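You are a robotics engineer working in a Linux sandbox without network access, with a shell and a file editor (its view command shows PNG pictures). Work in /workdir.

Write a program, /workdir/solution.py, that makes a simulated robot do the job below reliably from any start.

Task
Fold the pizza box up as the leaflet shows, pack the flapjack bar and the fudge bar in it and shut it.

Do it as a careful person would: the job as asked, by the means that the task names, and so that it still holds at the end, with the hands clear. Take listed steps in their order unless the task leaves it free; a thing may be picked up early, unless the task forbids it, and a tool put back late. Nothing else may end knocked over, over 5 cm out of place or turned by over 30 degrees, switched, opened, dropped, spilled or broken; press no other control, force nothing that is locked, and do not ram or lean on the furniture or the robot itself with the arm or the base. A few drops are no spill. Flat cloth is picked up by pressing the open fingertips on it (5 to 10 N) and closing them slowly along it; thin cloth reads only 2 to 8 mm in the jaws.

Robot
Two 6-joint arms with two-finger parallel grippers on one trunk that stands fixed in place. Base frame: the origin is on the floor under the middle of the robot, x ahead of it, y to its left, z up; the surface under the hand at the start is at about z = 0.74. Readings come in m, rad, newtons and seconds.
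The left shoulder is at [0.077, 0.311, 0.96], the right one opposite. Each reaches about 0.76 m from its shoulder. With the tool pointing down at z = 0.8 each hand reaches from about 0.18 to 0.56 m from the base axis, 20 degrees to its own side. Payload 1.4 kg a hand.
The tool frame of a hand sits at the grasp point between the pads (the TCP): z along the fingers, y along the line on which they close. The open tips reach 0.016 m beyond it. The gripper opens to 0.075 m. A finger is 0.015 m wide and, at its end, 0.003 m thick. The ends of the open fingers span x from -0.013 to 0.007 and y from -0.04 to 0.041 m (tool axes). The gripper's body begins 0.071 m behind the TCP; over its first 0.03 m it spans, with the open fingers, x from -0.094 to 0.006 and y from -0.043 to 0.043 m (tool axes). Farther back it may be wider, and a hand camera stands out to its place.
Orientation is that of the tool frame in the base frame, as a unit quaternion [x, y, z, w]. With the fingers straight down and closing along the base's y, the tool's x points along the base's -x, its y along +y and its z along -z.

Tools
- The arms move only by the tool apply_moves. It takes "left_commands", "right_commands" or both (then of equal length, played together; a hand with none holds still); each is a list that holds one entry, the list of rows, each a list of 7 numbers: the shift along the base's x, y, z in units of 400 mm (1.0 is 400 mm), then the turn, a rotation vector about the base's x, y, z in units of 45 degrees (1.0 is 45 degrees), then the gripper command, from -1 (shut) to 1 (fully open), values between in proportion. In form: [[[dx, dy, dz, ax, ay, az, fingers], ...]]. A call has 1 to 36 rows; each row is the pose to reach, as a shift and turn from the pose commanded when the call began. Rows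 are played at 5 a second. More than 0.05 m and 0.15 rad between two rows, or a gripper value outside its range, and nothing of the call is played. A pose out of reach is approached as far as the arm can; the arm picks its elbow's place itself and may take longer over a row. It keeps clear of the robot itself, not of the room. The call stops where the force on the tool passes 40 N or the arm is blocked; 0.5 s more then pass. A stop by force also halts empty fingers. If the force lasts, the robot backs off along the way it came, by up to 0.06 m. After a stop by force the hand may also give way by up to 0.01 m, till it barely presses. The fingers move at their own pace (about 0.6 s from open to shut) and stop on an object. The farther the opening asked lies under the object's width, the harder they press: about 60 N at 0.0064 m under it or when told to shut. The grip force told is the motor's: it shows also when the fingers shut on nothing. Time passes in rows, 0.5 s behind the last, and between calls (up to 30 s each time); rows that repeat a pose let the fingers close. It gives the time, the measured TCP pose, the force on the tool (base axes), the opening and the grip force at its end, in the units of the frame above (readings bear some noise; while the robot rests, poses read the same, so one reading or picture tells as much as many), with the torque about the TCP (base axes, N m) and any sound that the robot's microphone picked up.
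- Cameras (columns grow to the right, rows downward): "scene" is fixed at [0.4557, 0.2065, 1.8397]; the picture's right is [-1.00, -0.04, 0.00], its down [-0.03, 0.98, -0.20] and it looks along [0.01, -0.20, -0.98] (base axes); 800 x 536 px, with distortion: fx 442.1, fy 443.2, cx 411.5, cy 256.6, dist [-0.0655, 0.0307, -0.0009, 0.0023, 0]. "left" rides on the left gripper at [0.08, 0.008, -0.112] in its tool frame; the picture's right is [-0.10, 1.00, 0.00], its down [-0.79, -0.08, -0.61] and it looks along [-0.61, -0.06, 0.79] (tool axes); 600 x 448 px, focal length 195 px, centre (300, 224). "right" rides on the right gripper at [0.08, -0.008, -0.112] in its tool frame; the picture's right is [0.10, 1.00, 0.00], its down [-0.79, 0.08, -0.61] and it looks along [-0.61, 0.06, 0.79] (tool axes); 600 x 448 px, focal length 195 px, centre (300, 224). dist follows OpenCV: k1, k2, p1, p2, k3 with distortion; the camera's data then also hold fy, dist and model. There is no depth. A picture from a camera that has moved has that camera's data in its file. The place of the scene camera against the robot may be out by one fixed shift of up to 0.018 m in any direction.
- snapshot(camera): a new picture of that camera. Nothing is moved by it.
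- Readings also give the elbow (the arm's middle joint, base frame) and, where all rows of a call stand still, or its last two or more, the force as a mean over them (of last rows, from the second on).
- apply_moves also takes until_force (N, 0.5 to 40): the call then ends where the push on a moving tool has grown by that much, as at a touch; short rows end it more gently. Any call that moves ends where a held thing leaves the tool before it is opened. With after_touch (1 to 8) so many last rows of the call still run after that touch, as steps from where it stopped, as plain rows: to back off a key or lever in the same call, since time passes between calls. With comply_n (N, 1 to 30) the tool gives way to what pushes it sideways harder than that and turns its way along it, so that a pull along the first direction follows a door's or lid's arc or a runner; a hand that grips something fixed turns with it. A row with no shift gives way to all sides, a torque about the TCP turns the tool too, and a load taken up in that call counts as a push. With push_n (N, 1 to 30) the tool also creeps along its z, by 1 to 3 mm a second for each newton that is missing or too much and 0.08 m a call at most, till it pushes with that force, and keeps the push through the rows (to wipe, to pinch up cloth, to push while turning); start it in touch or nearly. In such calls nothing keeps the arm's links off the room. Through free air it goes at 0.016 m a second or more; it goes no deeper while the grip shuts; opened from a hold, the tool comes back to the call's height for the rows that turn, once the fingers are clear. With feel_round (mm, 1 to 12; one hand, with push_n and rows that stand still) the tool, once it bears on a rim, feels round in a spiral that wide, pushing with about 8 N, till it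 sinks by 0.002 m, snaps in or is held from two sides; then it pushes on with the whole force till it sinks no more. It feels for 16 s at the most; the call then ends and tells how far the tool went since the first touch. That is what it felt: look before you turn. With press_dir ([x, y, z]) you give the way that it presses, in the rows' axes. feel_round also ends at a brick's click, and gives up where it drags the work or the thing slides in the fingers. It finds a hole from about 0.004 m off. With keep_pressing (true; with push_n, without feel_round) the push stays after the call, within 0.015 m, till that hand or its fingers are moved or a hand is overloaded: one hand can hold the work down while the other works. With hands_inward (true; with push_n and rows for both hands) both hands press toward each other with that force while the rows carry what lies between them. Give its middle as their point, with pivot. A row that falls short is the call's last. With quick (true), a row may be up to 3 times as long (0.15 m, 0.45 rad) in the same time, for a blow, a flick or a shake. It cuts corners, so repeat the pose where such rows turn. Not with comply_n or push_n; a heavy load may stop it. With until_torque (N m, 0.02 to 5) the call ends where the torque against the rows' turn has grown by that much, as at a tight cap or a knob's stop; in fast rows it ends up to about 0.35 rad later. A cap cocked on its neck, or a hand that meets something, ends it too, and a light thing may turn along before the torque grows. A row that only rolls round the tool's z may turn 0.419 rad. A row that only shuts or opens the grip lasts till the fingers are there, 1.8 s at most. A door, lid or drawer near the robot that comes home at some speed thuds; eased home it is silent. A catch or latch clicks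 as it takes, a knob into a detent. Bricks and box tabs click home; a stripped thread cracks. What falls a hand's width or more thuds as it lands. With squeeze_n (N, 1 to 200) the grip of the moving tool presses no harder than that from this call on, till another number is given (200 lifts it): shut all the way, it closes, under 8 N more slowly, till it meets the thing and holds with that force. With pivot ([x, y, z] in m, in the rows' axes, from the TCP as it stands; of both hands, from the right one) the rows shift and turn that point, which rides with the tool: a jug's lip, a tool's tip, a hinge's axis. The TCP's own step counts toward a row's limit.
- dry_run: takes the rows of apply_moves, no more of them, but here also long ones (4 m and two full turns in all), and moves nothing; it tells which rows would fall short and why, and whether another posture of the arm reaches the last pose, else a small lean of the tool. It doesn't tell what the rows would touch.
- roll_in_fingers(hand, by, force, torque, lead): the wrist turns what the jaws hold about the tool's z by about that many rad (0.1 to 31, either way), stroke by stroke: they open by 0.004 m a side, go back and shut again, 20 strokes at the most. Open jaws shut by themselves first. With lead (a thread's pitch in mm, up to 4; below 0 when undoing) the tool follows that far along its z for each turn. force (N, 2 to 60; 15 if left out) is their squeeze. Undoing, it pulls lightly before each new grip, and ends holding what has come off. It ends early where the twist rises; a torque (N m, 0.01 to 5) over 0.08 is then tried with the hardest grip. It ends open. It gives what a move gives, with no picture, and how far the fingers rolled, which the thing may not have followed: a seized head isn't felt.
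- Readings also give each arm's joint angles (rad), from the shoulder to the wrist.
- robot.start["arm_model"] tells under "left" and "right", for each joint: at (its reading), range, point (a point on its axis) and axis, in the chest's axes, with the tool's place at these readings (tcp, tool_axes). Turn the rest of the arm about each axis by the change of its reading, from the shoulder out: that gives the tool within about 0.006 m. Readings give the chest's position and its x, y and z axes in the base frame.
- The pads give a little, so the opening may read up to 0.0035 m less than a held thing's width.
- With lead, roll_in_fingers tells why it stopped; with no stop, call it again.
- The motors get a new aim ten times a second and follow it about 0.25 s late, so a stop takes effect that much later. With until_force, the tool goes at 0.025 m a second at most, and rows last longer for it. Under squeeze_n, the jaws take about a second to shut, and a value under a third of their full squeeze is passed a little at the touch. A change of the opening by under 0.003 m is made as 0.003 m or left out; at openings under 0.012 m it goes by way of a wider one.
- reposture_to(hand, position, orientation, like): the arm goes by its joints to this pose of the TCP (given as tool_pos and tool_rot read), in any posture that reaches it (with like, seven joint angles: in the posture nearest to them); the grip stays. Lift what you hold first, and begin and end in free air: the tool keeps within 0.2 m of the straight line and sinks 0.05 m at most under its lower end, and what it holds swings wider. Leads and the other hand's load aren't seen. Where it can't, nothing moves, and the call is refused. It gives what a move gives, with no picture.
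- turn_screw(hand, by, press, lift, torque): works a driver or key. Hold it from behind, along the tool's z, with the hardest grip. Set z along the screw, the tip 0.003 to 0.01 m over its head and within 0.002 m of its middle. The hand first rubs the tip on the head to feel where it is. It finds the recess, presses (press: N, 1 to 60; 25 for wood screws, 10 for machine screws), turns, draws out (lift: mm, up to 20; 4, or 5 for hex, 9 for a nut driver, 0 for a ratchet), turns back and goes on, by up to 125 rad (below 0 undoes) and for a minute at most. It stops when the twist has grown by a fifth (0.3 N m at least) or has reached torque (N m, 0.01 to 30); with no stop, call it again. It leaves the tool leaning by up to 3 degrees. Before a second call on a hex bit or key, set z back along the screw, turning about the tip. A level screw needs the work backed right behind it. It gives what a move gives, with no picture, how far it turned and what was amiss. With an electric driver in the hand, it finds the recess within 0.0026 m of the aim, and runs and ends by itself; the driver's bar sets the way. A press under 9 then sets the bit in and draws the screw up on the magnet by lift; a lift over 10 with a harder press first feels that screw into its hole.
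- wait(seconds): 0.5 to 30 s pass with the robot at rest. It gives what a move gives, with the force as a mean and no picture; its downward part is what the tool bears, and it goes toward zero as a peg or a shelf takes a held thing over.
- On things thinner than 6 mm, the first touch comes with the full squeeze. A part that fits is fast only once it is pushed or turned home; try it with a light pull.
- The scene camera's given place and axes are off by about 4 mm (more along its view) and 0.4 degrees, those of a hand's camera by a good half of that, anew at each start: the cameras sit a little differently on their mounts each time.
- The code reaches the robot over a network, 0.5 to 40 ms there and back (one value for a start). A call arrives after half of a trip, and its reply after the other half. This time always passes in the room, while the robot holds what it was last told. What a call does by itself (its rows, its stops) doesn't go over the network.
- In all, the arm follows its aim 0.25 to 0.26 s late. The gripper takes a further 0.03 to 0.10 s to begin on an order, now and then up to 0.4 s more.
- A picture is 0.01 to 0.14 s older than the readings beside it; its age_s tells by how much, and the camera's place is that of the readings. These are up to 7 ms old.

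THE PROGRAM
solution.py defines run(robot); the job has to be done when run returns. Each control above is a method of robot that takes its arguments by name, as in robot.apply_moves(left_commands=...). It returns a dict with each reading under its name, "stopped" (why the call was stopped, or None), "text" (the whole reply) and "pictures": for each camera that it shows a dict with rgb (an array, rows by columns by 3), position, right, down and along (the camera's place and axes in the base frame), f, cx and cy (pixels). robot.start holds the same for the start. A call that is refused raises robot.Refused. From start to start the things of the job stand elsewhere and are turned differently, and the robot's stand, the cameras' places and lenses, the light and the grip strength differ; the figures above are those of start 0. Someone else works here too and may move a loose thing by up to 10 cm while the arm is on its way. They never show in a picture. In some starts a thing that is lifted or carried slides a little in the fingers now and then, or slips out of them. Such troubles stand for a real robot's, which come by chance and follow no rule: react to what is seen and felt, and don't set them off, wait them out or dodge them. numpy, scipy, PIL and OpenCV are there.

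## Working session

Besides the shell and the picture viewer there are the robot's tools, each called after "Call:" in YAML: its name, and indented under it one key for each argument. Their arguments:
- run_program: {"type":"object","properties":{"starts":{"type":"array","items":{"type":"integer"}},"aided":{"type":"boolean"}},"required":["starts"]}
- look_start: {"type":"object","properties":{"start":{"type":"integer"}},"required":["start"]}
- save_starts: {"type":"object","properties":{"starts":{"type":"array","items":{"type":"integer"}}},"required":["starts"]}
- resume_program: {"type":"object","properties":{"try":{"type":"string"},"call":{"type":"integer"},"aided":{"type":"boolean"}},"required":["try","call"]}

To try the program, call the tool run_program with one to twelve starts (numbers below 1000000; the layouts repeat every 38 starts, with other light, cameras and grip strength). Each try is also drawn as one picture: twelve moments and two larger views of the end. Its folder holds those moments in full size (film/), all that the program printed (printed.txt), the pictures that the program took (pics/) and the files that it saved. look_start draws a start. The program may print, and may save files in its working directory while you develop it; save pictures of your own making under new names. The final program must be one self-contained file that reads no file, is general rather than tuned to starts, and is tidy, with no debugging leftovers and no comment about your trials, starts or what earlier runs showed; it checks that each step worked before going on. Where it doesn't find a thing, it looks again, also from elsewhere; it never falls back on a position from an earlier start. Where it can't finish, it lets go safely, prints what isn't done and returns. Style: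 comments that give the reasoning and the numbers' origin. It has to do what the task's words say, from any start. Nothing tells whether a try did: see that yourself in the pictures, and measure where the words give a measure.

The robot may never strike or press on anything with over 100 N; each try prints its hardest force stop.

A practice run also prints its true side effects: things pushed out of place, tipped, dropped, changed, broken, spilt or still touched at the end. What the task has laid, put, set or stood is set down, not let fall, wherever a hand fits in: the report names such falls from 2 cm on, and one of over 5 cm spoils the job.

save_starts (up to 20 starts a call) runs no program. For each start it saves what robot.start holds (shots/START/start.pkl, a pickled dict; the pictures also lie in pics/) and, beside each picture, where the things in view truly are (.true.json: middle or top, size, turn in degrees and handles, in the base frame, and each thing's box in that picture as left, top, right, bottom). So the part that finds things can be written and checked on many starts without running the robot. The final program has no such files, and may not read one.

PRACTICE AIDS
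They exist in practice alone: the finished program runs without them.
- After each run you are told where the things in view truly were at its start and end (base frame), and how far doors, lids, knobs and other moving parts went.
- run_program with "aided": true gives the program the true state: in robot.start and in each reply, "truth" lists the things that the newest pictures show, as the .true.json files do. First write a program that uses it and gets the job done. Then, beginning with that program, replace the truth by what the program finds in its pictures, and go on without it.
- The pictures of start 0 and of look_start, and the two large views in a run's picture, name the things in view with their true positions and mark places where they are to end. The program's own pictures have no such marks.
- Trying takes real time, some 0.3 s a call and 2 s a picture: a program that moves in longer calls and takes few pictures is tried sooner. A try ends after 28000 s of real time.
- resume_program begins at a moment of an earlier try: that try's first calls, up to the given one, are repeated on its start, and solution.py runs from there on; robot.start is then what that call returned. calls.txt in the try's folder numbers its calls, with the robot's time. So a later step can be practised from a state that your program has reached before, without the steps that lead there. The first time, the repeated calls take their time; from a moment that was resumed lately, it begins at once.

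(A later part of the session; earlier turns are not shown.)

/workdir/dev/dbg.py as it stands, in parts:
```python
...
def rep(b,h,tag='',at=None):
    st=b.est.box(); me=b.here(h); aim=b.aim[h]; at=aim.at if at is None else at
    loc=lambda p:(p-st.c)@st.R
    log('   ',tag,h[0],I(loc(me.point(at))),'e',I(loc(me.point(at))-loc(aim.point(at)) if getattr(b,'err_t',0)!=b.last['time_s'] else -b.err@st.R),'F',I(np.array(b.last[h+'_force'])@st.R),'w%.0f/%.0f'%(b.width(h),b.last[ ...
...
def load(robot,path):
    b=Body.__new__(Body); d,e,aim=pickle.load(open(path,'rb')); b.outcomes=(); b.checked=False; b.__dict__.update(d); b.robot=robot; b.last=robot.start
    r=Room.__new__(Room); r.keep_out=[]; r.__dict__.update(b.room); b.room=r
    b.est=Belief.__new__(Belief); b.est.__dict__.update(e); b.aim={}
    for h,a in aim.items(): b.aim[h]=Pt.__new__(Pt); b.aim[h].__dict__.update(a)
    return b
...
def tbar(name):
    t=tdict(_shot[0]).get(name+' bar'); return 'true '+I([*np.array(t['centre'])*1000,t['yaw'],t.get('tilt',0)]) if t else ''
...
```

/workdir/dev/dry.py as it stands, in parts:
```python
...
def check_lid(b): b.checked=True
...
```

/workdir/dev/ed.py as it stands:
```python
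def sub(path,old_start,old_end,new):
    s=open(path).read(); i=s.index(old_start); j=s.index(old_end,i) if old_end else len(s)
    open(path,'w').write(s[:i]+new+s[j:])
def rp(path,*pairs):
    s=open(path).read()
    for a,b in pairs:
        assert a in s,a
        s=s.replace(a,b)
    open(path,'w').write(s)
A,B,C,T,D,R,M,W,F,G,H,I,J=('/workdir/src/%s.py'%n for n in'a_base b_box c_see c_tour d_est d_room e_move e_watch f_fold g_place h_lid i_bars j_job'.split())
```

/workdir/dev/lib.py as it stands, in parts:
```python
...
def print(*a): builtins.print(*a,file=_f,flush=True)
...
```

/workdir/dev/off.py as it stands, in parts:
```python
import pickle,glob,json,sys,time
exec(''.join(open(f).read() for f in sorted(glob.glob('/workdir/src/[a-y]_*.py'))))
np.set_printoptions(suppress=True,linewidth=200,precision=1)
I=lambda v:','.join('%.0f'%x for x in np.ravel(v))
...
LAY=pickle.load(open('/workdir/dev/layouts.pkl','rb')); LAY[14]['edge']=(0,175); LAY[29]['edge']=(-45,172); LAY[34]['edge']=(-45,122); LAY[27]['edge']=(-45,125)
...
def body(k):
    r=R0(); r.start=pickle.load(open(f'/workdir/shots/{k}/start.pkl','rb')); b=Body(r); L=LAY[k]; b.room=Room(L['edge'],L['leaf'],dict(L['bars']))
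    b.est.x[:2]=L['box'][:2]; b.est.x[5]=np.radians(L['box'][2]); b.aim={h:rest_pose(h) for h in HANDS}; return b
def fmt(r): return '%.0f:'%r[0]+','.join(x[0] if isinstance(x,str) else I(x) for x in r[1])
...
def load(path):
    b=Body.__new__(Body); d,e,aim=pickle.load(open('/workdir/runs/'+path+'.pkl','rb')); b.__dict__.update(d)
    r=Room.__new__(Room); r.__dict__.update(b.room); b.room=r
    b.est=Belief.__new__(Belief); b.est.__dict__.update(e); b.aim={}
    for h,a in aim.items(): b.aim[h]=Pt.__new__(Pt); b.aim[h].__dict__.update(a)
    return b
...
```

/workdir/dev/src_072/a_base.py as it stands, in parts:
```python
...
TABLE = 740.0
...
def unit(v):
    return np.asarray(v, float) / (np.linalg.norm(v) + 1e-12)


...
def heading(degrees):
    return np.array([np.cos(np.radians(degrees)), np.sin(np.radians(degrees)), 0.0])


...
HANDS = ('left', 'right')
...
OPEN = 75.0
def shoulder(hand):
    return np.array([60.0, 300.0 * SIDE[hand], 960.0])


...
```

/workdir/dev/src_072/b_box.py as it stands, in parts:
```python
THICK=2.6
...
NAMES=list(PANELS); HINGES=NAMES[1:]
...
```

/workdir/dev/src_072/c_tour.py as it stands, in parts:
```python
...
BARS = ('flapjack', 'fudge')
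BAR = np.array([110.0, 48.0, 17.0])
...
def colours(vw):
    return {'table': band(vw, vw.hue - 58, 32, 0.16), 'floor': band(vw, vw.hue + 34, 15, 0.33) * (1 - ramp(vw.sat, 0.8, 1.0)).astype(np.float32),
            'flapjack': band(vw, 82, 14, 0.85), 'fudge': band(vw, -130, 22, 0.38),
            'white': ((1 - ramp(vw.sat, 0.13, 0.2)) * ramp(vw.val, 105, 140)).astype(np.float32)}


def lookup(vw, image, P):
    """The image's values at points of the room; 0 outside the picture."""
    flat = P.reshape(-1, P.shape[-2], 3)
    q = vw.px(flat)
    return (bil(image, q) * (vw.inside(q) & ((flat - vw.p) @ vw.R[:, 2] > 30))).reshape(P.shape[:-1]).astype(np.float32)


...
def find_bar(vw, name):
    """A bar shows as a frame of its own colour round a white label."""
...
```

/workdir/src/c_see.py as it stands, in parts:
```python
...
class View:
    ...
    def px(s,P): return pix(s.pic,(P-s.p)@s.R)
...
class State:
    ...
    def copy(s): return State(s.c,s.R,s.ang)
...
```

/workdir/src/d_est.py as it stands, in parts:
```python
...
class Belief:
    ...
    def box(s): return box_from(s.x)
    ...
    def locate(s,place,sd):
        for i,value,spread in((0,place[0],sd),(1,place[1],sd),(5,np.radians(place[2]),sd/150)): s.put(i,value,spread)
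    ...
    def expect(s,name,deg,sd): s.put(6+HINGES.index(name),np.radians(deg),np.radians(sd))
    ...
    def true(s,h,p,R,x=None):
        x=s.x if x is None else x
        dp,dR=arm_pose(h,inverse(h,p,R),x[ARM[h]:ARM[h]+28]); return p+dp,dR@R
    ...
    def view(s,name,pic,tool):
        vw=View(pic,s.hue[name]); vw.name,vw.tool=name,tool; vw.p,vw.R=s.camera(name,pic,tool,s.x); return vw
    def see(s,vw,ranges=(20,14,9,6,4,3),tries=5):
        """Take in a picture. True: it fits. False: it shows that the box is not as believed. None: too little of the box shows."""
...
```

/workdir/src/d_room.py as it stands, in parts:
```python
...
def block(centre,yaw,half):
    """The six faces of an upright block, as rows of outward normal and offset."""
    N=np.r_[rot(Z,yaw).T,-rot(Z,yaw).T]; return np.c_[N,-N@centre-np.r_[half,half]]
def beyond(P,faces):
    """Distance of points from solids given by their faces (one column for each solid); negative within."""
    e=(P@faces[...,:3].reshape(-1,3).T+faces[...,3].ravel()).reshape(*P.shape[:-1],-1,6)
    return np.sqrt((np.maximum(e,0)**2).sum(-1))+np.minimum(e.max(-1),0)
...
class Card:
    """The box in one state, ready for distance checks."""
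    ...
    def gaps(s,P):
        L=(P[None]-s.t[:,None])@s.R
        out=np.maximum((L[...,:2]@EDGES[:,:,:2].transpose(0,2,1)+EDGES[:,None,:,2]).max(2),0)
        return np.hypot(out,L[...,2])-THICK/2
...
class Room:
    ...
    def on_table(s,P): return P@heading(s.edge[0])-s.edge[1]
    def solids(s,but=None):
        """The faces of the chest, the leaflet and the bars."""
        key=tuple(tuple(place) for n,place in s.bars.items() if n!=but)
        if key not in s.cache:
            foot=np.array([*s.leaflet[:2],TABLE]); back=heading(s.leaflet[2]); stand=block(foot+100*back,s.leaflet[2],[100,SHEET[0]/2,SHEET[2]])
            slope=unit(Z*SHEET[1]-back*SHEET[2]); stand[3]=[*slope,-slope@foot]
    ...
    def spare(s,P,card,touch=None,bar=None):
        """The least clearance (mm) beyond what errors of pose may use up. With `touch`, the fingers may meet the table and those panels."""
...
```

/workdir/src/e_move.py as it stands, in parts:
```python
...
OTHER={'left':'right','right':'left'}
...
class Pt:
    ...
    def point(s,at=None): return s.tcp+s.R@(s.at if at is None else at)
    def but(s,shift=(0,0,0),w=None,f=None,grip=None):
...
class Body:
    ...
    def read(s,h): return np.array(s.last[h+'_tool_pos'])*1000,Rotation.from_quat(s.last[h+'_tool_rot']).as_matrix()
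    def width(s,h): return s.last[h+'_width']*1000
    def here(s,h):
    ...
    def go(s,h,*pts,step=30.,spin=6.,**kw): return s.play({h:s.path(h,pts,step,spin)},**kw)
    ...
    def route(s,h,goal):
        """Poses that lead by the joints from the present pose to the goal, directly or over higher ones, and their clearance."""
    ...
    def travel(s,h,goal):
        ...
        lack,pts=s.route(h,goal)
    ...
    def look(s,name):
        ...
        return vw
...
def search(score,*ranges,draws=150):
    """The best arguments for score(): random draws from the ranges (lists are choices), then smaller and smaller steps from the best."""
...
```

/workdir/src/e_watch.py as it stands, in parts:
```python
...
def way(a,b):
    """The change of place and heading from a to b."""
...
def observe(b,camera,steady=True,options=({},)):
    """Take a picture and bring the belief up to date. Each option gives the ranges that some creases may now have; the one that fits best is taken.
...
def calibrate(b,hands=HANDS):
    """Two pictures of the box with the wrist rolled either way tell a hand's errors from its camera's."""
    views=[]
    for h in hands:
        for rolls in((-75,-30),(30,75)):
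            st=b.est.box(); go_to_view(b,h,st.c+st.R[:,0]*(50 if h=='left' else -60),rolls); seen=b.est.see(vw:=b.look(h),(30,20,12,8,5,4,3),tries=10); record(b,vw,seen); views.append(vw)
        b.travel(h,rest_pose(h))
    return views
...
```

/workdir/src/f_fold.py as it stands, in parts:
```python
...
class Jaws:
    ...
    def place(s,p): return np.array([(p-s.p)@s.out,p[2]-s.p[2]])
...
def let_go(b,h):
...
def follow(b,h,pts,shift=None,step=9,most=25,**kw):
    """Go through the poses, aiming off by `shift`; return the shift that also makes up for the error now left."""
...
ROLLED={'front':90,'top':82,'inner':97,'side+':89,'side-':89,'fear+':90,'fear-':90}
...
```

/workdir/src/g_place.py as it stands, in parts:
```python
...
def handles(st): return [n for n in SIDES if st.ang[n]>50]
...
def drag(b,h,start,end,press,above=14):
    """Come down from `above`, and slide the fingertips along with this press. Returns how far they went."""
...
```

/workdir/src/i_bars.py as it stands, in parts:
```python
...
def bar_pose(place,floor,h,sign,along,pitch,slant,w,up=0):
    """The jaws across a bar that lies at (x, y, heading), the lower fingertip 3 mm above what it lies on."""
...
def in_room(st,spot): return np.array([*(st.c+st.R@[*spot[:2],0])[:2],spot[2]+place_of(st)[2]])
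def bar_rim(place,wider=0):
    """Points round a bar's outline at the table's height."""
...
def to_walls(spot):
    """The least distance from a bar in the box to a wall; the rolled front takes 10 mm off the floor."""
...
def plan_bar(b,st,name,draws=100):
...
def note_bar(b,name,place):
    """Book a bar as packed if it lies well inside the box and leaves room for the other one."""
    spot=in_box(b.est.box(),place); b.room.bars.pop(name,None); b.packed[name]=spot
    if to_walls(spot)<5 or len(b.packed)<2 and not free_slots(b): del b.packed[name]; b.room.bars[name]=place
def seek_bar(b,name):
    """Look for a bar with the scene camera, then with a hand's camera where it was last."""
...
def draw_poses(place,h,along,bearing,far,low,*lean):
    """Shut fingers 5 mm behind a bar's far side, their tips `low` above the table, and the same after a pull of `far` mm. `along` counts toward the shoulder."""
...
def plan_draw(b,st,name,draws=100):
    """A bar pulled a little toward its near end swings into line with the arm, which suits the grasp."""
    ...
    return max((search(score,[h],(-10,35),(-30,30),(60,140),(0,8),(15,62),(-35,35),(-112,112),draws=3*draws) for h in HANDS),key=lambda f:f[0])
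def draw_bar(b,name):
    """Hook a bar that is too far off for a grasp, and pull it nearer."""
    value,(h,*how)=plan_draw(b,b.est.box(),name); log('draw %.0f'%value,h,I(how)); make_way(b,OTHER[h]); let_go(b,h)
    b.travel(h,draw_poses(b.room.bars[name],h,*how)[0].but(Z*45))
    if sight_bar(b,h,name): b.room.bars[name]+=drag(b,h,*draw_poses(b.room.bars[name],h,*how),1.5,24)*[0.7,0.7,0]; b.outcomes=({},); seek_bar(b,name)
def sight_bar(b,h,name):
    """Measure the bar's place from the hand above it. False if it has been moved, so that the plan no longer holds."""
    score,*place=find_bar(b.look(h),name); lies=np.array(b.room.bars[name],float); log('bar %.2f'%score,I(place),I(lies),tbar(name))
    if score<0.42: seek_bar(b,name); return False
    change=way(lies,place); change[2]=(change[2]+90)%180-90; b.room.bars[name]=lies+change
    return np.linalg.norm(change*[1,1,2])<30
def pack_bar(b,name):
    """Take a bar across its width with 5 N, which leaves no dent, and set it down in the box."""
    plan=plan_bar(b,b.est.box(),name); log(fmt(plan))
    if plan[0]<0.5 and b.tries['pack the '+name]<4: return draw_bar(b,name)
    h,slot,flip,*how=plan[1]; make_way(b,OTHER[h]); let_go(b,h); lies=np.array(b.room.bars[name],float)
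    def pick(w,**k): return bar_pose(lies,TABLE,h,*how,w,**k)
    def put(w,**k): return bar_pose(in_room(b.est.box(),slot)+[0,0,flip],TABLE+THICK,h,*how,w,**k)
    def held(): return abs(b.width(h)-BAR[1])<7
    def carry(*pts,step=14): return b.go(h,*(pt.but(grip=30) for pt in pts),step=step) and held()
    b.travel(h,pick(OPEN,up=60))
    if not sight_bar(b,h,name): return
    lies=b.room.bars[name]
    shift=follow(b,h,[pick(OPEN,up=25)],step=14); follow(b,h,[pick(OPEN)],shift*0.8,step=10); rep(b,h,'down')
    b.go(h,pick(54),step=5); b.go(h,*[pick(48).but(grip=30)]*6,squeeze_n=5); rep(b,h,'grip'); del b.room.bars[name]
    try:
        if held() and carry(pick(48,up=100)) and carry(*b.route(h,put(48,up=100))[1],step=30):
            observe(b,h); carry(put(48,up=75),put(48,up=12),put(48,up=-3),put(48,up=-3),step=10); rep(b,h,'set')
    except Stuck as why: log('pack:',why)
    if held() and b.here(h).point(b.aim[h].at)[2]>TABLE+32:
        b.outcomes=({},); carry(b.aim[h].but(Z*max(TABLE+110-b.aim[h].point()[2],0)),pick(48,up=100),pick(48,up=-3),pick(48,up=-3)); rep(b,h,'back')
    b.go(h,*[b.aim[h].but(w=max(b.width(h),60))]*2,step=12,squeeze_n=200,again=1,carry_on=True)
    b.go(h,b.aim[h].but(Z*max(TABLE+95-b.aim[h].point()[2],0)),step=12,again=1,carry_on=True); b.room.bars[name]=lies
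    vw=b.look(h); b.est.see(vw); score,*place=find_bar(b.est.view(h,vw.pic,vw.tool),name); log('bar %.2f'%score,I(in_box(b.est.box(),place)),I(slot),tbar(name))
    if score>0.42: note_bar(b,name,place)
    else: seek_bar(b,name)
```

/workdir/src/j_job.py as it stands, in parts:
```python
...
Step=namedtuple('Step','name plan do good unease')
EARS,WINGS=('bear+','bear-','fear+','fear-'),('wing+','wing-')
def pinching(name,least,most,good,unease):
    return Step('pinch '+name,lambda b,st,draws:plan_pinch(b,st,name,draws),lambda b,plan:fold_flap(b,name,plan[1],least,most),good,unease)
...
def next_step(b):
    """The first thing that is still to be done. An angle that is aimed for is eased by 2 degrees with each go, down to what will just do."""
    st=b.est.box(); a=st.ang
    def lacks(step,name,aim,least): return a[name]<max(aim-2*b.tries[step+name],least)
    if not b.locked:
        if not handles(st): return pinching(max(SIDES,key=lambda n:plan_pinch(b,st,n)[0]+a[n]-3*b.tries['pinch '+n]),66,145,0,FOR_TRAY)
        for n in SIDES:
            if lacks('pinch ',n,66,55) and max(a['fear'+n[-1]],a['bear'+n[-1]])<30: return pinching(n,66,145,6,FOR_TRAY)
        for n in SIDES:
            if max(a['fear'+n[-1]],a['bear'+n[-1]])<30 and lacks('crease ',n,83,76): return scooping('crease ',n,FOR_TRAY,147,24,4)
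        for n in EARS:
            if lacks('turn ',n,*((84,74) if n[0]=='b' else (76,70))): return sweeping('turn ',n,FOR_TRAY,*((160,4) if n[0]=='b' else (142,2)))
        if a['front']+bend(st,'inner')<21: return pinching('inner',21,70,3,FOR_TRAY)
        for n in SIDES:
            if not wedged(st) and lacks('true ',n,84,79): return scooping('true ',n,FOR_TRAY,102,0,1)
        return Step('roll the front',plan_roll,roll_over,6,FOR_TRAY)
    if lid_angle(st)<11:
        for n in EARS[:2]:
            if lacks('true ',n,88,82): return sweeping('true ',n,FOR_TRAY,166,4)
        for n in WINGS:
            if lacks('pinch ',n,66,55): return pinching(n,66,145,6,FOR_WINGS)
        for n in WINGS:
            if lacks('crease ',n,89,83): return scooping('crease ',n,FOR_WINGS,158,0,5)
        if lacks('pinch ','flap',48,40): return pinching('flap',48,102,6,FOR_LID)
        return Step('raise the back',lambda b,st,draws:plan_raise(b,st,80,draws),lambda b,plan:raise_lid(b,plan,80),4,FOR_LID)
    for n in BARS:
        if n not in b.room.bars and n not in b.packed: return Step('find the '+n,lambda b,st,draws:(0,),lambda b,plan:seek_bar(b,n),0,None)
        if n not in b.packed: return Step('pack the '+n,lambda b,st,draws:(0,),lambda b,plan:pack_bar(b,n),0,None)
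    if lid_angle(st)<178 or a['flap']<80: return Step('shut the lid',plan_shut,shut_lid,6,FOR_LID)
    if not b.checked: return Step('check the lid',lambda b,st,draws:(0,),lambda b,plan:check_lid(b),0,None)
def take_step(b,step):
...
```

```bash
cd /workdir; cat dev/dry.py; ls dev/*.log; grep -n "^BAR\|^SHEET" src/*.py; python3 - <<'EOF'
exec(open('dev/off.py').read())
for k,L in sorted(LAY.items()): print(k,'B',I(L['box']),'L',I(L['leaf']),'E',I(L['edge']),*[I(v) for v in L['bars'].values()],end=' | ' if k%2==0 else '\n')
EOF
```

```text
exec(open('/workdir/dev/off.py').read())
# the whole job by the planners alone
out=[]
def setb(b,ang):
    for n,a in ang.items(): b.est.expect(n,a,0.1)
def shift_box(b,goal):
    st=b.est.box(); out.append('SHIFT%s[%.0f]'%(I(goal),(plan_shift if handles(st) else plan_slide)(b,st,goal)[0])); b.est.locate(goal,1); b.holding={}
def fold_flap(b,name,how,least,most): setb(b,{'top':5,'inner':20} if name=='inner' else {name:least+8}); b.holding={}
def check_lid(b): b.checked=True
def hold(b,plan): b.holding={OTHER[plan[1][0]]:plan[2]}
def scoop(b,name,plan,*a): setb(b,{name:87 if name[0]=='s' else 90}); hold(b,plan); name[0]=='s' and setb(b,{'fear'+name[-1]:-10,'bear'+name[-1]:-10})
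def fold_ear(b,name,plan,*a): setb(b,{name:90 if name[0]=='b' else 82}); hold(b,plan)
def roll_over(b,plan): setb(b,ROLLED); b.locked=True; b.holding={}
def raise_lid(b,plan,goal): setb(b,{'back':22}); b.holding={}
def pack_bar(b,n):
    r=plan_bar(b,b.est.box(),n); out.append('%.0f'%r[0]+('/draw%.0f'%plan_draw(b,b.est.box(),n)[0] if r[0]<0.5 else '')); b.packed[n]=np.array(r[1][1]); del b.room.bars[n]
def shut_lid(b,plan): setb(b,{'back':90,'lid':90,'flap':90})
def told(b,step,plan):
    w=step.name.split(); out.append(w[0][:2]+w[-1][0]+w[-1][-1]+('%.0f'%plan[0] if plan[0]>=step.good else '(%.0f!)'%plan[0]))
for k in map(int,sys.argv[1:]):
    b=body(k); out.clear(); t=time.process_time()
    try:
        while (s:=next_step(b)): take_step(b,s)
    except Stuck as e: out.append('STUCK')
    print(k,*out,'%.0fs'%(time.process_time()-t),flush=True)
dev/map0.log
dev/map1.log
src/c_tour.py:4:BARS = ('flapjack', 'fudge')
src/c_tour.py:5:BAR = np.array([110.0, 48.0, 17.0])
src/c_tour.py:6:SHEET = np.array([420.0, 135.0, 265.0])
0 B 442,-146,53 L 523,-356,-50 E -46,168 533,101,121 609,224,173 | 1 B 388,-151,66 L 721,-183,2 E 0,222 337,70,-144 563,134,123
2 B 393,-17,41 L 599,-305,-57 E -45,178 594,215,-124 683,70,73 | 3 B 504,-237,59 L 649,-363,-38 E -45,226 592,110,-95 674,19,-139
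4 B 464,-81,22 L 580,-279,-48 E -46,176 650,298,-121 669,141,-150 | 5 B 483,-130,52 L 732,-241,0 E 0,270 450,160,-120 621,150,104
6 B 507,-208,119 L 763,-121,-10 E 0,274 420,98,2 494,229,-23 | 8 B 397,-204,50 L 492,-444,-56 E -44,232 618,-24,30 673,123,-129 | 9 B 403,-129,26 L 647,-292,-53 E -45,172 570,179,94 670,77,99
10 B 351,-53,70 L 530,-327,-34 E -46,130 584,187,-2 717,48,-7 | 11 B 389,-167,40 L 516,-325,-52 E -45,178 502,139,-36 599,2,-126
12 B 374,-202,47 L 439,-491,-32 E -45,214 540,-28,136 672,-162,-21 | 13 B 351,-205,51 L 441,-335,-42 E -45,120 459,143,-34 693,10,-80
14 B 317,-191,110 L 576,-171,6 E 0,175 477,87,-7 516,217,120 | 15 B 424,-205,8 L 613,-398,-48 E -44,222 591,108,-151 470,36,-6
16 B 387,-144,68 L 679,-142,-8 E 0,210 295,195,30 592,143,103 | 17 B 506,-183,76 L 716,-248,-14 E 0,278 348,101,-95 582,195,95
18 B 367,-144,20 L 526,-256,-40 E -45,120 492,161,-122 583,69,-179 | 19 B 361,-73,37 L 528,-229,-55 E -46,118 603,250,-25 697,121,144
20 B 354,-170,83 L 682,-155,-4 E 1,180 369,93,178 511,202,54 | 21 B 404,-72,34 L 611,-308,-51 E -45,178 610,226,-43 703,18,-155
22 B 326,-121,46 L 431,-361,-48 E -44,122 581,-79,174 506,96,-142 | 23 B 352,-190,28 L 549,-317,-40 E -45,122 534,136,-25 595,-25,1
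24 B 280,-162,15 L 605,-312,-44 E -45,122 496,137,18 640,-6,-104 | 25 B 379,-199,39 L 566,-331,-46 E -45,178 485,147,31 565,117,-134
26 B 404,-175,85 L 698,-163,4 E -0,280 431,183,121 575,191,79 | 27 B 403,-56,55 L 637,-238,-31 E -45,125 604,123,158 723,187,107
28 B 397,-239,55 L 494,-447,-48 E -45,226 535,74,81 677,-158,107 | 29 B 406,-162,63 L 475,-395,-42 E -45,172 417,118,-122 642,1,-149
30 B 334,-205,25 L 387,-382,-51 E -44,118 423,124,145 568,81,155 | 31 B 436,-156,19 L 579,-394,-25 E -46,224 579,79,-151 662,-33,-43
32 B 399,-108,14 L 601,-241,-32 E -45,164 511,172,45 670,117,-12 | 33 B 396,-158,26 L 584,-225,-48 E -45,122 558,104,-144 660,70,-165
34 B 268,-172,61 L 509,-348,-42 E -45,122 586,119,-119 607,-99,18 | 35 B 505,-211,78 L 742,-329,9 E 0,324 442,86,-58 543,187,-178
36 B 255,-121,42 L 475,-322,-54 E -44,132 485,116,-30 537,-71,82 | 37 B 470,-183,53 L 765,-129,9 E -0,280 440,118,-70 584,145,30
```

```bash
cd /workdir; rm -rf /tmp/src_dry; cp -r src /tmp/src_dry; sed "s#/workdir/src/#/tmp/src_dry/#" dev/off.py > /tmp/off_dry.py; sed "s#/workdir/dev/off.py#/tmp/off_dry.py#" dev/dry.py > /tmp/dry.py; export OMP_NUM_THREADS=1 OPENBLAS_NUM_THREADS=1; (nohup python3 /tmp/dry.py 11 18 22 23 24 25 30 33 34 36 0 2 6 9 16 19 > /tmp/dry0.log 2>&1 &) ; (nohup python3 /tmp/dry.py 20 21 26 27 28 29 31 32 35 37 15 13 12 10 8 > /tmp/dry1.log 2>&1 &); sleep 570; cat /tmp/dry?.log
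```

```text
11 pis+13 pis-13 crs+13 crs-15 tub+(-4!) tub-(3!) tuf+11 tuf-8 SHIFT365,-170,52[4] piir12 roft12 SHIFT455,10,68[4] piw+(5!) piw-13 crw+14 crw-14 SHIFT395,-5,82[4] pifp12 rabk6 pafk0 7 pafe0 3 shld6 chld0 149s
18 pis+13 pis-12 crs+15 crs-14 tub+(-1!) SHIFT335,-95,68[4] tub-6 tuf+8 tuf-6 piir12 roft13 SHIFT485,-50,52[4] piw+(6!) SHIFT380,-5,75[4] piw-7 crw+11 crw-15 SHIFT350,25,90[4] pifp12 rabk6 pafk0 7 pafe0 3 shld13 chld0 157s
22 pis-13 pis+8 crs+15 crs-15 tub+(-17!) STUCK 16s
23 pis+13 pis-13 crs+15 crs-15 SHIFT395,-215,60[4] tub+(-2!) SHIFT335,-170,75[4] tub-6 tuf+11 tuf-9 piir12 roft11 SHIFT440,25,68[4] piw+(-3!) piw-13 crw+13 crw-13 SHIFT425,10,90[4] pifp12 rabk7 pafk0 -7/draw-1 pafe0 5 shld13 chld0 148s
20 pis-12 SHIFT410,-155,52[4] pis+11 crs+15 crs-13 SHIFT380,-170,82[4] tub+9 tub-11 tuf+11 tuf-10 piir8 SHIFT395,-155,60[4] roft13 SHIFT500,10,52[4] piw+12 piw-13 crw+14 crw-12 SHIFT500,-65,90[4] pifp12 rabk7 pafk0 6 pafe0 4 shld13 chld0 100s
21 pis+13 pis-13 crs+15 crs-15 tub+(2!) tub-6 tuf+11 SHIFT410,-80,75[4] tuf-10 piir11 roft6 SHIFT485,40,60[4] piw+13 piw-13 crw+15 crw-13 SHIFT440,-5,90[4] pifp11 rabk7 pafk0 6 pafe0 -21/draw-3 shld11 chld0 145s
26 pis-13 SHIFT440,-125,68[4] pis+10 crs+13 crs-14 SHIFT440,-95,90[4] tub+11 tub-10 tuf+12 tuf-8 SHIFT425,-95,75[4] piir7 SHIFT410,-140,75[4] roft10 SHIFT515,25,52[4] piw+13 piw-13 crw+15 crw-11 SHIFT470,-50,90[4] pifp13 rabk7 pafk0 6 pafe0 5 shld13 chld0 89s
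27 pis-13 pis+12 crs+15 crs-14 SHIFT395,-50,98[4] tub+11 tub-8 tuf+7 tuf-11 piir11 SHIFT410,-95,82[4] roft6 SHIFT485,25,60[4] piw+13 piw-13 crw+14 crw-14 SHIFT440,-20,90[4] pifp12 rabk7 pafk0 7 pafe0 -56/draw6 shld13 chld0 123s
```

```bash
cd /workdir; cat /tmp/dry?.log | tail -n +5 | grep -v '^2[0167] ' | cut -c1-260; pkill -f /tmp/dry.py; sed -i 's/b=body(k); out.clear()/b=body(k); b.room.bars={}; b.packed={n:0 for n in BARS}; out.clear()/' /tmp/dry.py;  export OMP_NUM_THREADS=1 OPENBLAS_NUM_THREADS=1; (nohup python3 /tmp/dry.py 11 22 24 30 34 13 29 28 > /tmp/dry0.log 2>&1 &) ; (nohup python3 /tmp/dry.py 18 23 25 33 36 15 12 31 > /tmp/dry1.log 2>&1 &); python3 - <<'EOF'
import json,glob,numpy as np
for k in range(38):
    f=glob.glob(f'/workdir/shots/{k}/**/*scene*.true.json',recursive=True)
    if not f: continue
    T=json.load(open(f[0])); T=T if isinstance(T,list) else T.get('things',T)
    o=[(t['name'][:6],np.round(np.array(t.get('centre',t.get('top',[0,0,0])))[:2]*1000).astype(int).tolist()) for t in T if not any(w in t['name'] for w in('pizza','bar','leaflet'))]
    print(k,*['%s%d,%d'%(n,*p) for n,p in o],end='; ')
EOF
```

```text
24 pis-13 pis+11 crs+15 crs-15 SHIFT395,-125,22[4] tub+(3!) tub-5 tuf+9 tuf-8 SHIFT395,-155,60[4] piir6 roft12 SHIFT485,-35,60[4] piw+12 piw-13 crw+14 crw-14 SHIFT440,-20,90[4] pifp12 rabk7 pafk0 7 pafe0 -14/draw4 shld12 chld0 145s
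0; 1; 2; 3; 4 damson357,-838 lemon 279,-887; 5; 6; 8; 9; 10; 11; 12; 13; 14; 15; 16; 17; 18; 19; 20; 21; 22; 23; 24; 25; 26; 27; 28; 29; 30; 31; 32; 33; 34; 35; 36; 37; 
```

```bash
cd /workdir; sed -n 1,134p src/c_tour.py | grep -v '^$' | cut -c1-170 | sed -n '1,200p' | awk '/^def find_leaflet/{skip=1} /^def find_edge|^def find_bar/{skip=0} !skip' | head -110; grep -n "^class View" -A16 src/c_see.py | cut -c1-220
```

```text
# ---------------------------------------------------------------- finding things in the scene picture
CELL = 4.0
MAP_X, MAP_Y = np.arange(-100, 1000, CELL), np.arange(-800, 600, CELL)
BARS = ('flapjack', 'fudge')
BAR = np.array([110.0, 48.0, 17.0])
SHEET = np.array([420.0, 135.0, 265.0])
def band(vw, hue, half, sat):
    """How surely each pixel has this hue (degrees, in View's sense) and at least this saturation."""
    return (ramp(-abs(wrap(vw.h - hue)), -half - 6, -half + 6) * ramp(vw.sat, 0.7 * sat, 1.2 * sat) * ramp(vw.val, 35, 60)).astype(np.float32)
def colours(vw):
    return {'table': band(vw, vw.hue - 58, 32, 0.16), 'floor': band(vw, vw.hue + 34, 15, 0.33) * (1 - ramp(vw.sat, 0.8, 1.0)).astype(np.float32),
            'flapjack': band(vw, 82, 14, 0.85), 'fudge': band(vw, -130, 22, 0.38),
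            'white': ((1 - ramp(vw.sat, 0.13, 0.2)) * ramp(vw.val, 105, 140)).astype(np.float32)}
def lookup(vw, image, P):
    """The image's values at points of the room; 0 outside the picture."""
    flat = P.reshape(-1, P.shape[-2], 3)
    q = vw.px(flat)
    return (bil(image, q) * (vw.inside(q) & ((flat - vw.p) @ vw.R[:, 2] > 30))).reshape(P.shape[:-1]).astype(np.float32)
def from_above(vw, image, z=TABLE):
    x, y = np.meshgrid(MAP_X, MAP_Y, indexing='ij')
    return lookup(vw, image, np.stack([x, y, 0 * x + z], -1))
def stencil(polygons, yaw, half):
    out = np.zeros((2 * half + 1, 2 * half + 1), np.uint8)
    for P in polygons:
        q = (np.asarray(P) @ rot(Z, yaw)[:2, :2].T / CELL + half)[:, ::-1]
        cv2.fillPoly(out, [np.round(q * 16).astype(np.int32)], 1, shift=4)
    return out.astype(np.float32)
def best_place(score_at, yaws):
    best = (-np.inf,)
    for yaw in yaws:
        s = score_at(yaw)
        i, j = np.unravel_index(s.argmax(), s.shape)
        best = max(best, (float(s[i, j]), MAP_X[i], MAP_Y[j], float(yaw)))
    return best
def correlate(image, kernel):
    return cv2.filter2D(image, -1, kernel, borderType=cv2.BORDER_CONSTANT)
def find_box(vw, st, yaws):
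    """Share of the box that shows, and its place and heading: card inside the outline that it has from this camera, none around it."""
    C = colours(vw)
    card, bare = from_above(vw, vw.card), from_above(vw, np.maximum(C['table'], C['floor']))
    far = np.maximum(np.hypot(*np.meshgrid(MAP_X - st.c[0], MAP_Y - st.c[1], indexing='ij')) - 220, 0) / 400
    def score(yaw):
        F = State(st.c, rot(Z, yaw), st.ang).frames()
        corners = [F[n][1] + P @ F[n][0][:, :2].T - vw.p for n, P in zip(NAMES, POLY)]
        inner = stencil([(vw.p + P * (TABLE - vw.p[2]) / P[:, 2:] - st.c)[:, :2] for P in corners], 0, 110)
        rim = cv2.dilate(inner, np.ones((9, 9), np.uint8)) - inner
        return (correlate(card - 2 * bare, inner) - correlate(card, rim)) / inner.sum() - far
    rough = best_place(score, yaws)
    return best_place(score, rough[3] + np.arange(-6, 7, 1.5))
def rectangle(a, b):
    return [[(a / 2, b / 2), (-a / 2, b / 2), (-a / 2, -b / 2), (a / 2, -b / 2)]]
def find_bar(vw, name):
    """A bar shows as a frame of its own colour round a white label."""
    C = colours(vw)
    own, white = (from_above(vw, C[k], TABLE + 13) for k in (name, 'white'))
    def score(yaw):
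        label, whole, wider = (stencil(rectangle(BAR[0] + a, BAR[1] + b), yaw, 20) for a, b in ((-26, -18), (0, 0), (30, 30)))
        frame = whole - label
        return np.minimum(correlate(own, (2 * frame - label - 0.7 * (wider - whole)) / frame.sum()) / 2,
                          correlate(white, label / label.sum()) + 0.5)
    rough = best_place(score, np.arange(0, 180, 10))
    return best_place(score, rough[3] + np.arange(-8, 9, 2))
def find_edge(views):
    """The table's near edge as (heading of its inward normal, distance from the origin): table beyond, floor before."""
    table, floor = (np.max([from_above(vw, colours(vw)[k]) for vw in views], axis=0) for k in ('table', 'floor'))
    x, y = np.meshgrid(MAP_X, MAP_Y, indexing='ij')
    near = (np.hypot(x - 300, y) < 600)
    best = (-np.inf,)
    for az in np.arange(-90, 90, 0.5):
        n = heading(az)
        k = ((x * n[0] + y * n[1])[near] / 2 + 500).astype(int)
        a, b = (np.convolve(np.bincount(k, m[near], 1100), np.ones(20))[:1100] for m in (table, floor))
        s = np.minimum(a[20:] - a[:-20], 2 * (b[:-20] - b[20:]))
        best = max(best, (float(s.max()), float(az), (s.argmax() + 1 - 500) * 2.0))
    return best
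6:class View:
7-    def __init__(s,pic,hue=25.):
8-        s.pic=pic; p,s.R=cam_of(pic); s.p=p*1000
9-        im=cv2.GaussianBlur(pic['rgb'].astype(np.float32),(0,0),0.7)+4
10-        a=np.log(im[...,0]/im[...,1]); b=np.log(im[...,1]/im[...,2])
11-        s.h,s.sat,s.val=np.degrees(np.arctan2(a,b)),np.hypot(a,b),im.max(-1); s.sethue(hue)
12-        s.lum=np.log(im[...,:2].mean(-1)+6); s.room=None
13-    def sethue(s,hue):
14-        s.hue=hue; d=s.h-hue
15-        s.card=(ramp(d,-34,-10)*ramp(-d,-27,-13)*ramp(s.sat,0.14,0.28)*ramp(s.val,45,80)).astype(np.float32)
16-        s.grey=(1-ramp(s.sat,0.12,0.2)*ramp(s.val,45,75)).astype(np.float32)
17-    def hide(s,centres,radii):
18-        """Mark where the balls of an arm show; its dark faces take on the card's colour, so colour alone doesn't tell."""
19-        depth=(centres-s.p)@s.R[:,2]; ok=depth>np.maximum(radii+10,0.3*np.linalg.norm(centres-s.p,axis=1))
20-        for (x,y),r in zip(s.px(centres[ok]),radii[ok]*s.pic['f']/depth[ok]): cv2.circle(s.grey,(round(x),round(y)),round(r+2),1,-1)
21-    def ground(s,q):
22-        """Where the rays through these pixels meet the table's plane."""
```

```bash
sleep 500; cat /tmp/dry?.log | sed 's/pis[+-][0-9]* //g; s/cr[sw][+-][0-9]* //g; s/\[4\]//g; s/SHIFT/>/g; s/ chld0//'
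```

```text
11 >440,-65,38 tub+7 tub-6 tuf+11 >380,-65,68 tuf-10 piir11 roft8 >485,40,60 piw+13 piw-13 >440,25,82 pifp11 rabk5 shld10 143s
22 >425,-35,38 tub+7 tub-7 tuf+12 >425,25,75 tuf-9 piir12 >395,-80,60 roft8 >485,40,60 piw+13 piw-13 >440,55,82 pifp11 rabk4 shld10 168s
24 >410,-65,38 tub+6 tub-7 tuf+10 >425,-35,68 tuf-9 piir12 >410,-80,60 roft6 >485,40,60 piw+13 piw-13 >440,-5,90 pifp12 rabk7 shld13 152s
18 tub+(-0!) >425,-50,52 tub-8 tuf+12 >410,-35,68 tuf-5 piir12 >395,-95,60 roft10 >485,40,60 piw+13 piw-9 >410,25,82 pifp11 rabk6 shld11 159s
23 >395,-50,82 tub+(4!) tub-9 tuf+8 tuf-11 piir12 >380,-110,75 roft13 >485,40,60 piw+13 piw-13 >425,10,90 pifp12 rabk7 shld13 181s
```

```bash
cd /workdir; cat /tmp/dry?.log | sed 's/pis[+-][0-9]* //g; s/cr[sw][+-][0-9]* //g; s/\[4\]//g; s/SHIFT/>/g; s/ chld0//' | grep -v '^11\|^22\|^24\|^18\|^23'; pkill -f /tmp/dry.py; cat > /tmp/e3.py <<'EOF'
exec(open('/workdir/dev/ed.py').read())
Ip='/workdir/src/i_bars.py'
s=open(Ip).read()
i=s.index('def draw_bar(')
s=s[:i]+'''def draw_bar(b,name):
    """Hook a bar that is too far off for any grasp, and pull it nearer."""
    value,(h,*how)=plan_draw(b,b.est.box(),name); log('draw %.0f'%value,h,I(how)); make_way(b,OTHER[h]); let_go(b,h)
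    b.travel(h,draw_poses(b.room.bars[name],h,*how)[0].but(Z*45))
    if sight_bar(b,h,name): b.room.bars[name]+=drag(b,h,*draw_poses(b.room.bars[name],h,*how),1.5,24)*[0.7,0.7,0]; b.outcomes=({},); seek_bar(b,name)
def sight_bar(b,h,name):
    """Measure the bar's place from the hand above it; a faint match will do where the bar was expected. False if it has been moved, so that the plan no longer holds."""
    score,*place=find_bar(b.look(h),name); lies=np.array(b.room.bars[name],float); log('bar %.2f'%score,I(place),I(lies),tbar(name))
    change=way(lies,place); change[2]=(change[2]+90)%180-90; off=np.linalg.norm(change*[1,1,2])
    if score<(0.28 if off<25 else 0.42): seek_bar(b,name); return False
    b.room.bars[name]=lies+change
    return off<30
def carry_bar(b,name,h,how,goal,floor,height):
    """Take a bar across its width with 5 N, which leaves no dent, carry it at this height and set it down at goal(). If the way is barred, it is put back."""
    make_way(b,OTHER[h]); let_go(b,h); lies=np.array(b.room.bars[name],float)
    def pick(w,**k): return bar_pose(lies,TABLE,h,*how,w,**k)
    def put(w,**k): return bar_pose(goal(),floor,h,*how,w,**k)
    def held(): return abs(b.width(h)-BAR[1])<7
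    def carry(*pts,step=14): return b.go(h,*(pt.but(grip=30) for pt in pts),step=step) and held()
    b.travel(h,pick(OPEN,up=60))
    if not sight_bar(b,h,name): return
    lies=b.room.bars[name]
    shift=follow(b,h,[pick(OPEN,up=25)],step=14); follow(b,h,[pick(OPEN)],shift*0.8,step=10); rep(b,h,'down')
    b.go(h,pick(54),step=5); b.go(h,*[pick(48).but(grip=30)]*6,squeeze_n=5); rep(b,h,'grip'); del b.room.bars[name]
    try:
        over=put(48,up=height)
        if held() and carry(pick(48,up=height)) and carry(*(b.route(h,over)[1] if floor>TABLE else [over]),step=22):
            if floor>TABLE: observe(b,h)
            carry(*(put(48,up=min(z,height)) for z in(75,12,-3,-3)),step=10); rep(b,h,'set')
    except Stuck as why: log('carry:',why)
    if held() and b.here(h).point(b.aim[h].at)[2]>TABLE+30:
        b.outcomes=({},); carry(b.aim[h].but(Z*max(TABLE+10+height-b.aim[h].point()[2],0)),pick(48,up=height),pick(48,up=-3),pick(48,up=-3)); rep(b,h,'back')
    b.go(h,*[b.aim[h].but(w=max(b.width(h),60))]*2,step=12,squeeze_n=200,again=1,carry_on=True)
    b.go(h,b.aim[h].but(Z*max(TABLE+(95 if floor>TABLE else 70)-b.aim[h].point()[2],0)),step=12,again=1,carry_on=True); b.room.bars[name]=lies
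    vw=b.look(h); b.est.see(vw); score,*place=find_bar(b.est.view(h,vw.pic,vw.tool),name); log('bar %.2f'%score,I(way(goal(),place)),tbar(name))
    if score>0.42: note_bar(b,name,place)
    else: seek_bar(b,name)
def plan_move(b,name,worth,height,draws=450):
    """The place on the table that `worth` likes best, with 25 mm beside it for the fingers, and a grasp that gets the bar there: (least clearance, hand, place, grasp).
    A bar that only slides may be taken near its end."""
    card=Card(b.est.box()); lies=np.array(b.room.bars[name],float); others=b.room.solids(name); far=260 if height else 130; end=20 if height else 44
    def free(P): return min(beyond(P,others).min(),card.gaps(P).min())
    def clearance(h,change,how):
        goal=lies+change; m=min(free(bar_rim(goal,25))-8,b.room.on_table(bar_rim(goal)).min()-15)
        if not height: m=min(m,*(free(bar_rim(lies+change*t))-2 for t in(0.33,0.67)))
        for t,up in((0,0),(1,0),(0.5,height),(0,40),(1,40)):
            if m>-15: m=min(m,b.spare(h,bar_pose(lies+change*t,TABLE,h,*how,OPEN,up),card,NAMES if height else(),bar=name))
        return m
    def score(h,dx,dy,turned,*how):
        change=np.array([dx,dy,turned]); return min(clearance(h,change,how),7)+worth(h,lies+change)-0.03*abs(how[2])-0.3*abs(how[3])-0.1*abs(how[1])
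    h,*x=max((search(score,[h],(-far,far),(-far,far*1.3),(-90,90),[1,-1],(-end,end),(-62,62),(-12,12),draws=draws) for h in HANDS),key=lambda f:f[0])[1]
    return clearance(h,np.array(x[:3]),x[3:]),h,lies+x[:3],x[3:]
def in_the_way(place):
    """How far a bar reaches into the circle that the card sweeps at the places that suit the arms best."""
    return max(250-np.linalg.norm(bar_rim(place)[:,:2]-(440,-30),axis=1).min(),0)
def clear_bar(b,name):
    """Set a bar aside on a bare part of the table, to make room for the folding. It is carried just high enough to pass over the other one."""
    for g in HANDS: make_way(b,g)
    vw=b.look('scene'); bare=colours(vw)['table']; lies=b.room.bars[name]; own=block([*lies[:2],TABLE],lies[2],BAR/2+20)
    def worth(h,place):
        P=np.r_[bar_rim(place,25),bar_rim(place,-10)]; share=np.maximum(lookup(vw,bare,P),beyond(P,own)[:,0]<=0).mean()
        return 30*min(share-0.9,0)-0.15*in_the_way(place)
    room,h,goal,how=plan_move(b,name,worth,26); log('clear %.0f'%room,h,I(lies),'%.0f'%in_the_way(lies),I(goal),'%.0f'%in_the_way(goal),I(how))
    if room>0 and worth(h,goal)>worth(h,lies)+3: carry_bar(b,name,h,how,lambda:goal,TABLE,26)
def fetch_bar(b,name):
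    """Bring a bar that is too far off for a grasp at its middle nearer to a shoulder, and into line with the arm."""
    def worth(h,place):
        arm=np.array([*place[:2],960])-shoulder(h); return -0.08*max(np.linalg.norm(arm),540)-4*abs(heading(place[2]+90)@unit(arm))
    room,h,goal,how=plan_move(b,name,worth,0); log('tow %.0f'%room,h,I(goal),I(how))
    if room>-2 and worth(h,goal)>worth(h,b.room.bars[name])+2: carry_bar(b,name,h,how,lambda:goal,TABLE,1)
    else: draw_bar(b,name)
def pack_bar(b,name):
    plan=plan_bar(b,b.est.box(),name); log(fmt(plan))
    if plan[0]<0.5 and b.tries['pack the '+name]<4: return fetch_bar(b,name)
    h,slot,flip,*how=plan[1]; carry_bar(b,name,h,how,lambda:in_room(b.est.box(),slot)+[0,0,flip],TABLE+THICK,100)
'''
s=s.replace("    if to_walls(spot)<5 or len(b.packed)<2","    if not b.locked or to_walls(spot)<5 or len(b.packed)<2")
open(Ip,'w').write(s)
rp(J,("        if not handles(st): return pinching(","""        for n in sorted(b.room.bars,key=lambda n:in_the_way(b.room.bars[n])):
            if not handles(st) and in_the_way(b.room.bars[n])>35 and b.tries['clear away the '+n]<2: return deed('clear away the '+n,clear_bar,n)
        if not handles(st): return pinching("""),
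("def pinching(","def deed(name,do,*what): return Step(name,lambda b,st,draws:(0,),lambda b,plan:do(b,*what),0,None)\ndef pinching("),
("Step('find the '+n,lambda b,st,draws:(0,),lambda b,plan:seek_bar(b,n),0,None)","deed('find the '+n,seek_bar,n)"),
("Step('pack the '+n,lambda b,st,draws:(0,),lambda b,plan:pack_bar(b,n),0,None)","deed('pack the '+n,pack_bar,n)"),
("Step('check the lid',lambda b,st,draws:(0,),lambda b,plan:check_lid(b),0,None)","deed('check the lid',check_lid)"))
EOF
python3 /tmp/e3.py; sed -i 's/r=Room.__new__(Room); r.__dict__/r=Room.__new__(Room); r.keep_out=[]; r.__dict__/' dev/off.py
cat > dev/t35.py <<'EOF'
exec(open('/workdir/dev/off.py').read())
out=[]
def log(*a): out.append(' '.join(map(str,a)))
make_way=lambda *a:None
def carry_bar(b,name,h,how,goal,floor,height): b.room.bars[name]=goal(); out.append('MOVED')
def draw_bar(b,name): out.append('DRAW'); raise Stuck
ims=[]
for k in map(int,sys.argv[1:]):
    b=body(k); out.clear(); t=time.process_time(); pic=b.robot.start['pictures']['scene']
    vw=b.est.view('scene',pic,None); b.look=lambda n:vw
    while (s:=next_step(b)).name[:5]=='clear': b.tries[s.name]+=1; s.do(b,0)
    im=pic['rgb'][...,::-1].copy()
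    for p in b.room.bars.values(): cv2.polylines(im,[vw.px(bar_rim(p)[:4]).astype(np.int32)],True,(0,255,255),2)
    cv2.imwrite('/tmp/park%02d.jpg'%k,im)
    b.est.locate((440,-20,88),1)
    for n,a in {**ROLLED,'back':22,'bear+':90,'bear-':90,'wing+':90,'wing-':90,'flap':58}.items(): b.est.expect(n,a,0.1)
    for n in BARS:
        v=plan_bar(b,b.est.box(),n)[0]; out.append('P%.0f'%v)
        try:
            if v<0.5: fetch_bar(b,n); out.append('P%.0f'%plan_bar(b,b.est.box(),n)[0])
        except Stuck: pass
        del b.room.bars[n]
    print(k,' | '.join(out).replace('clear ','c').replace('left','l').replace('right','r').replace(' | MOVED','*'),'%.0fs'%(time.process_time()-t),flush=True)
EOF
export OMP_NUM_THREADS=1 OPENBLAS_NUM_THREADS=1; python3 dev/t35.py 11 22 10 34 1 12 28 15 > /tmp/a.log 2>&1 & python3 dev/t35.py 18 23 36 30 17 6 31 29; wait; cat /tmp/a.log
```

```text
30 >410,-80,52 >425,-5,52 tub+8 tub-9 tuf+12 >380,-20,68 tuf-10 piir12 >395,-95,52 roft10 >485,40,60 piw+13 piw-13 >425,55,82 pifp11 rabk4 shld8 147s
25 >425,-35,68 tub+(4!) tub-9 tuf+12 tuf-5 piir12 >425,-110,68 roft6 >500,25,52 piw+10 piw-13 >440,10,90 pifp11 rabk7 shld12 188s
18 c24 l 492,161,-122 111 546,256,-109 0 -1,1,-9,-0* | c7 l 583,69,-179 135 656,302,-183 0 -1,-0,-34,0* | P6 | P6 6s
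23 c19 l 534,136,-25 83 688,166,-17 0 1,0,-43,-0* | c9 l 595,-25,1 150 567,214,-26 0 1,13,-47,3* | P4 | P7 6s
36 c16 l 485,116,-30 125 556,249,-32 0 1,0,-8,-0* | c7 l 537,-71,82 172 707,254,142 0 -1,1,-45,-6* | P7 | P3 5s
30 c17 l 568,81,155 119 601,298,182 0 -1,-0,-20,-0* | c13 l 423,124,145 146 675,169,182 0 -1,0,-38,0* | P5 | P7 5s
17 c8 l 582,195,95 42 394,376,55 0 1,-1,13,0* | c16 l 348,101,-95 146 467,278,-17 0 1,0,3,0* | P7 | P7 7s
6 c21 l 420,98,2 145 370,361,90 0 1,0,-0,-0* | P6 | P6 5s
31 c-16 l 662,-33,-43 84 673,116,-52 1 1,3,17,3 | c-15 r 662,-33,-43 84 759,-192,-16 0 1,8,-10,1 | c10 l 579,79,-151 131 666,211,-183 0 -1,-0,-33,-0* | P5 | P-10 | tow 3 l 572,136,-58 1,-44,-48,-7* | P6 7s
29 c-15 r 642,1,-149 106 576,271,-159 0 -1,8,-20,-2 | c-7 l 642,1,-149 106 719,281,-200 0 -1,20,-54,12 | c14 l 417,118,-122 156 605,220,-212 0 -1,0,-20,-0* | P7 | P-3 | tow -9 r 521,-11,-158 -1,15,-41,1 | DRAW 8s
11 c12 l 502,139,-36 101 644,186,-37 0 1,1,-31,-0* | c-15 l 599,2,-126 143 657,189,-172 0 -1,4,-16,3 | c-16 r 599,2,-126 143 755,161,-136 0 -1,-3,-12,5 | P5 | P-7 | tow -3 r 593,-115,-171 -1,17,-32,-1 | DRAW 7s
22 c7 l 581,-79,174 159 703,259,152 0 -1,1,-45,-0* | c20 l 506,96,-142 168 545,292,-132 0 -1,-0,-9,-0* | P4 | P6 7s
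10 c13 l 584,187,-2 36 583,236,-61 0 1,0,-17,0* | P7 | P-11 | tow -2 l 587,144,-4 1,-10,-52,-7 | DRAW 5s
34 c9 l 586,119,-119 101 576,208,-209 0 -1,9,-17,9* | c7 r 607,-99,18 126 696,-99,38 35 1,-1,-48,-2* | c-15 r 696,-99,38 35 676,178,-20 0 -1,-2,-16,-2 | P7 | P-4 | tow 1 r 602,-89,-2 1,-10,-44,-4* | P6 8s
1 c23 l 563,134,123 81 344,417,154 0 -1,-0,-17,-0* | c24 l 337,70,-144 133 479,308,-195 0 -1,0,-0,-0* | P6 | P6 7s
12 c12 r 672,-162,-21 40 674,-261,-8 0 1,0,-44,0* | c9 l 540,-28,136 201 638,201,163 0 -1,0,-27,0* | P5 | P1 5s
28 c-16 r 677,-158,107 36 580,180,144 21 1,-11,9,-0 | c-15 r 677,-158,107 36 744,-315,17 0 1,-4,32,3 | c21 l 535,74,81 168 639,189,140 0 -1,-4,-33,-1* | P5 | P-74 | tow -15 r 607,-276,178 1,-10,-16,8 | DRAW 6s
15 c22 l 591,108,-151 104 633,185,-200 0 -1,0,-31,0* | c7 l 470,36,-6 205 709,285,-22 0 1,0,-45,3* | P6 | P3 5s
```

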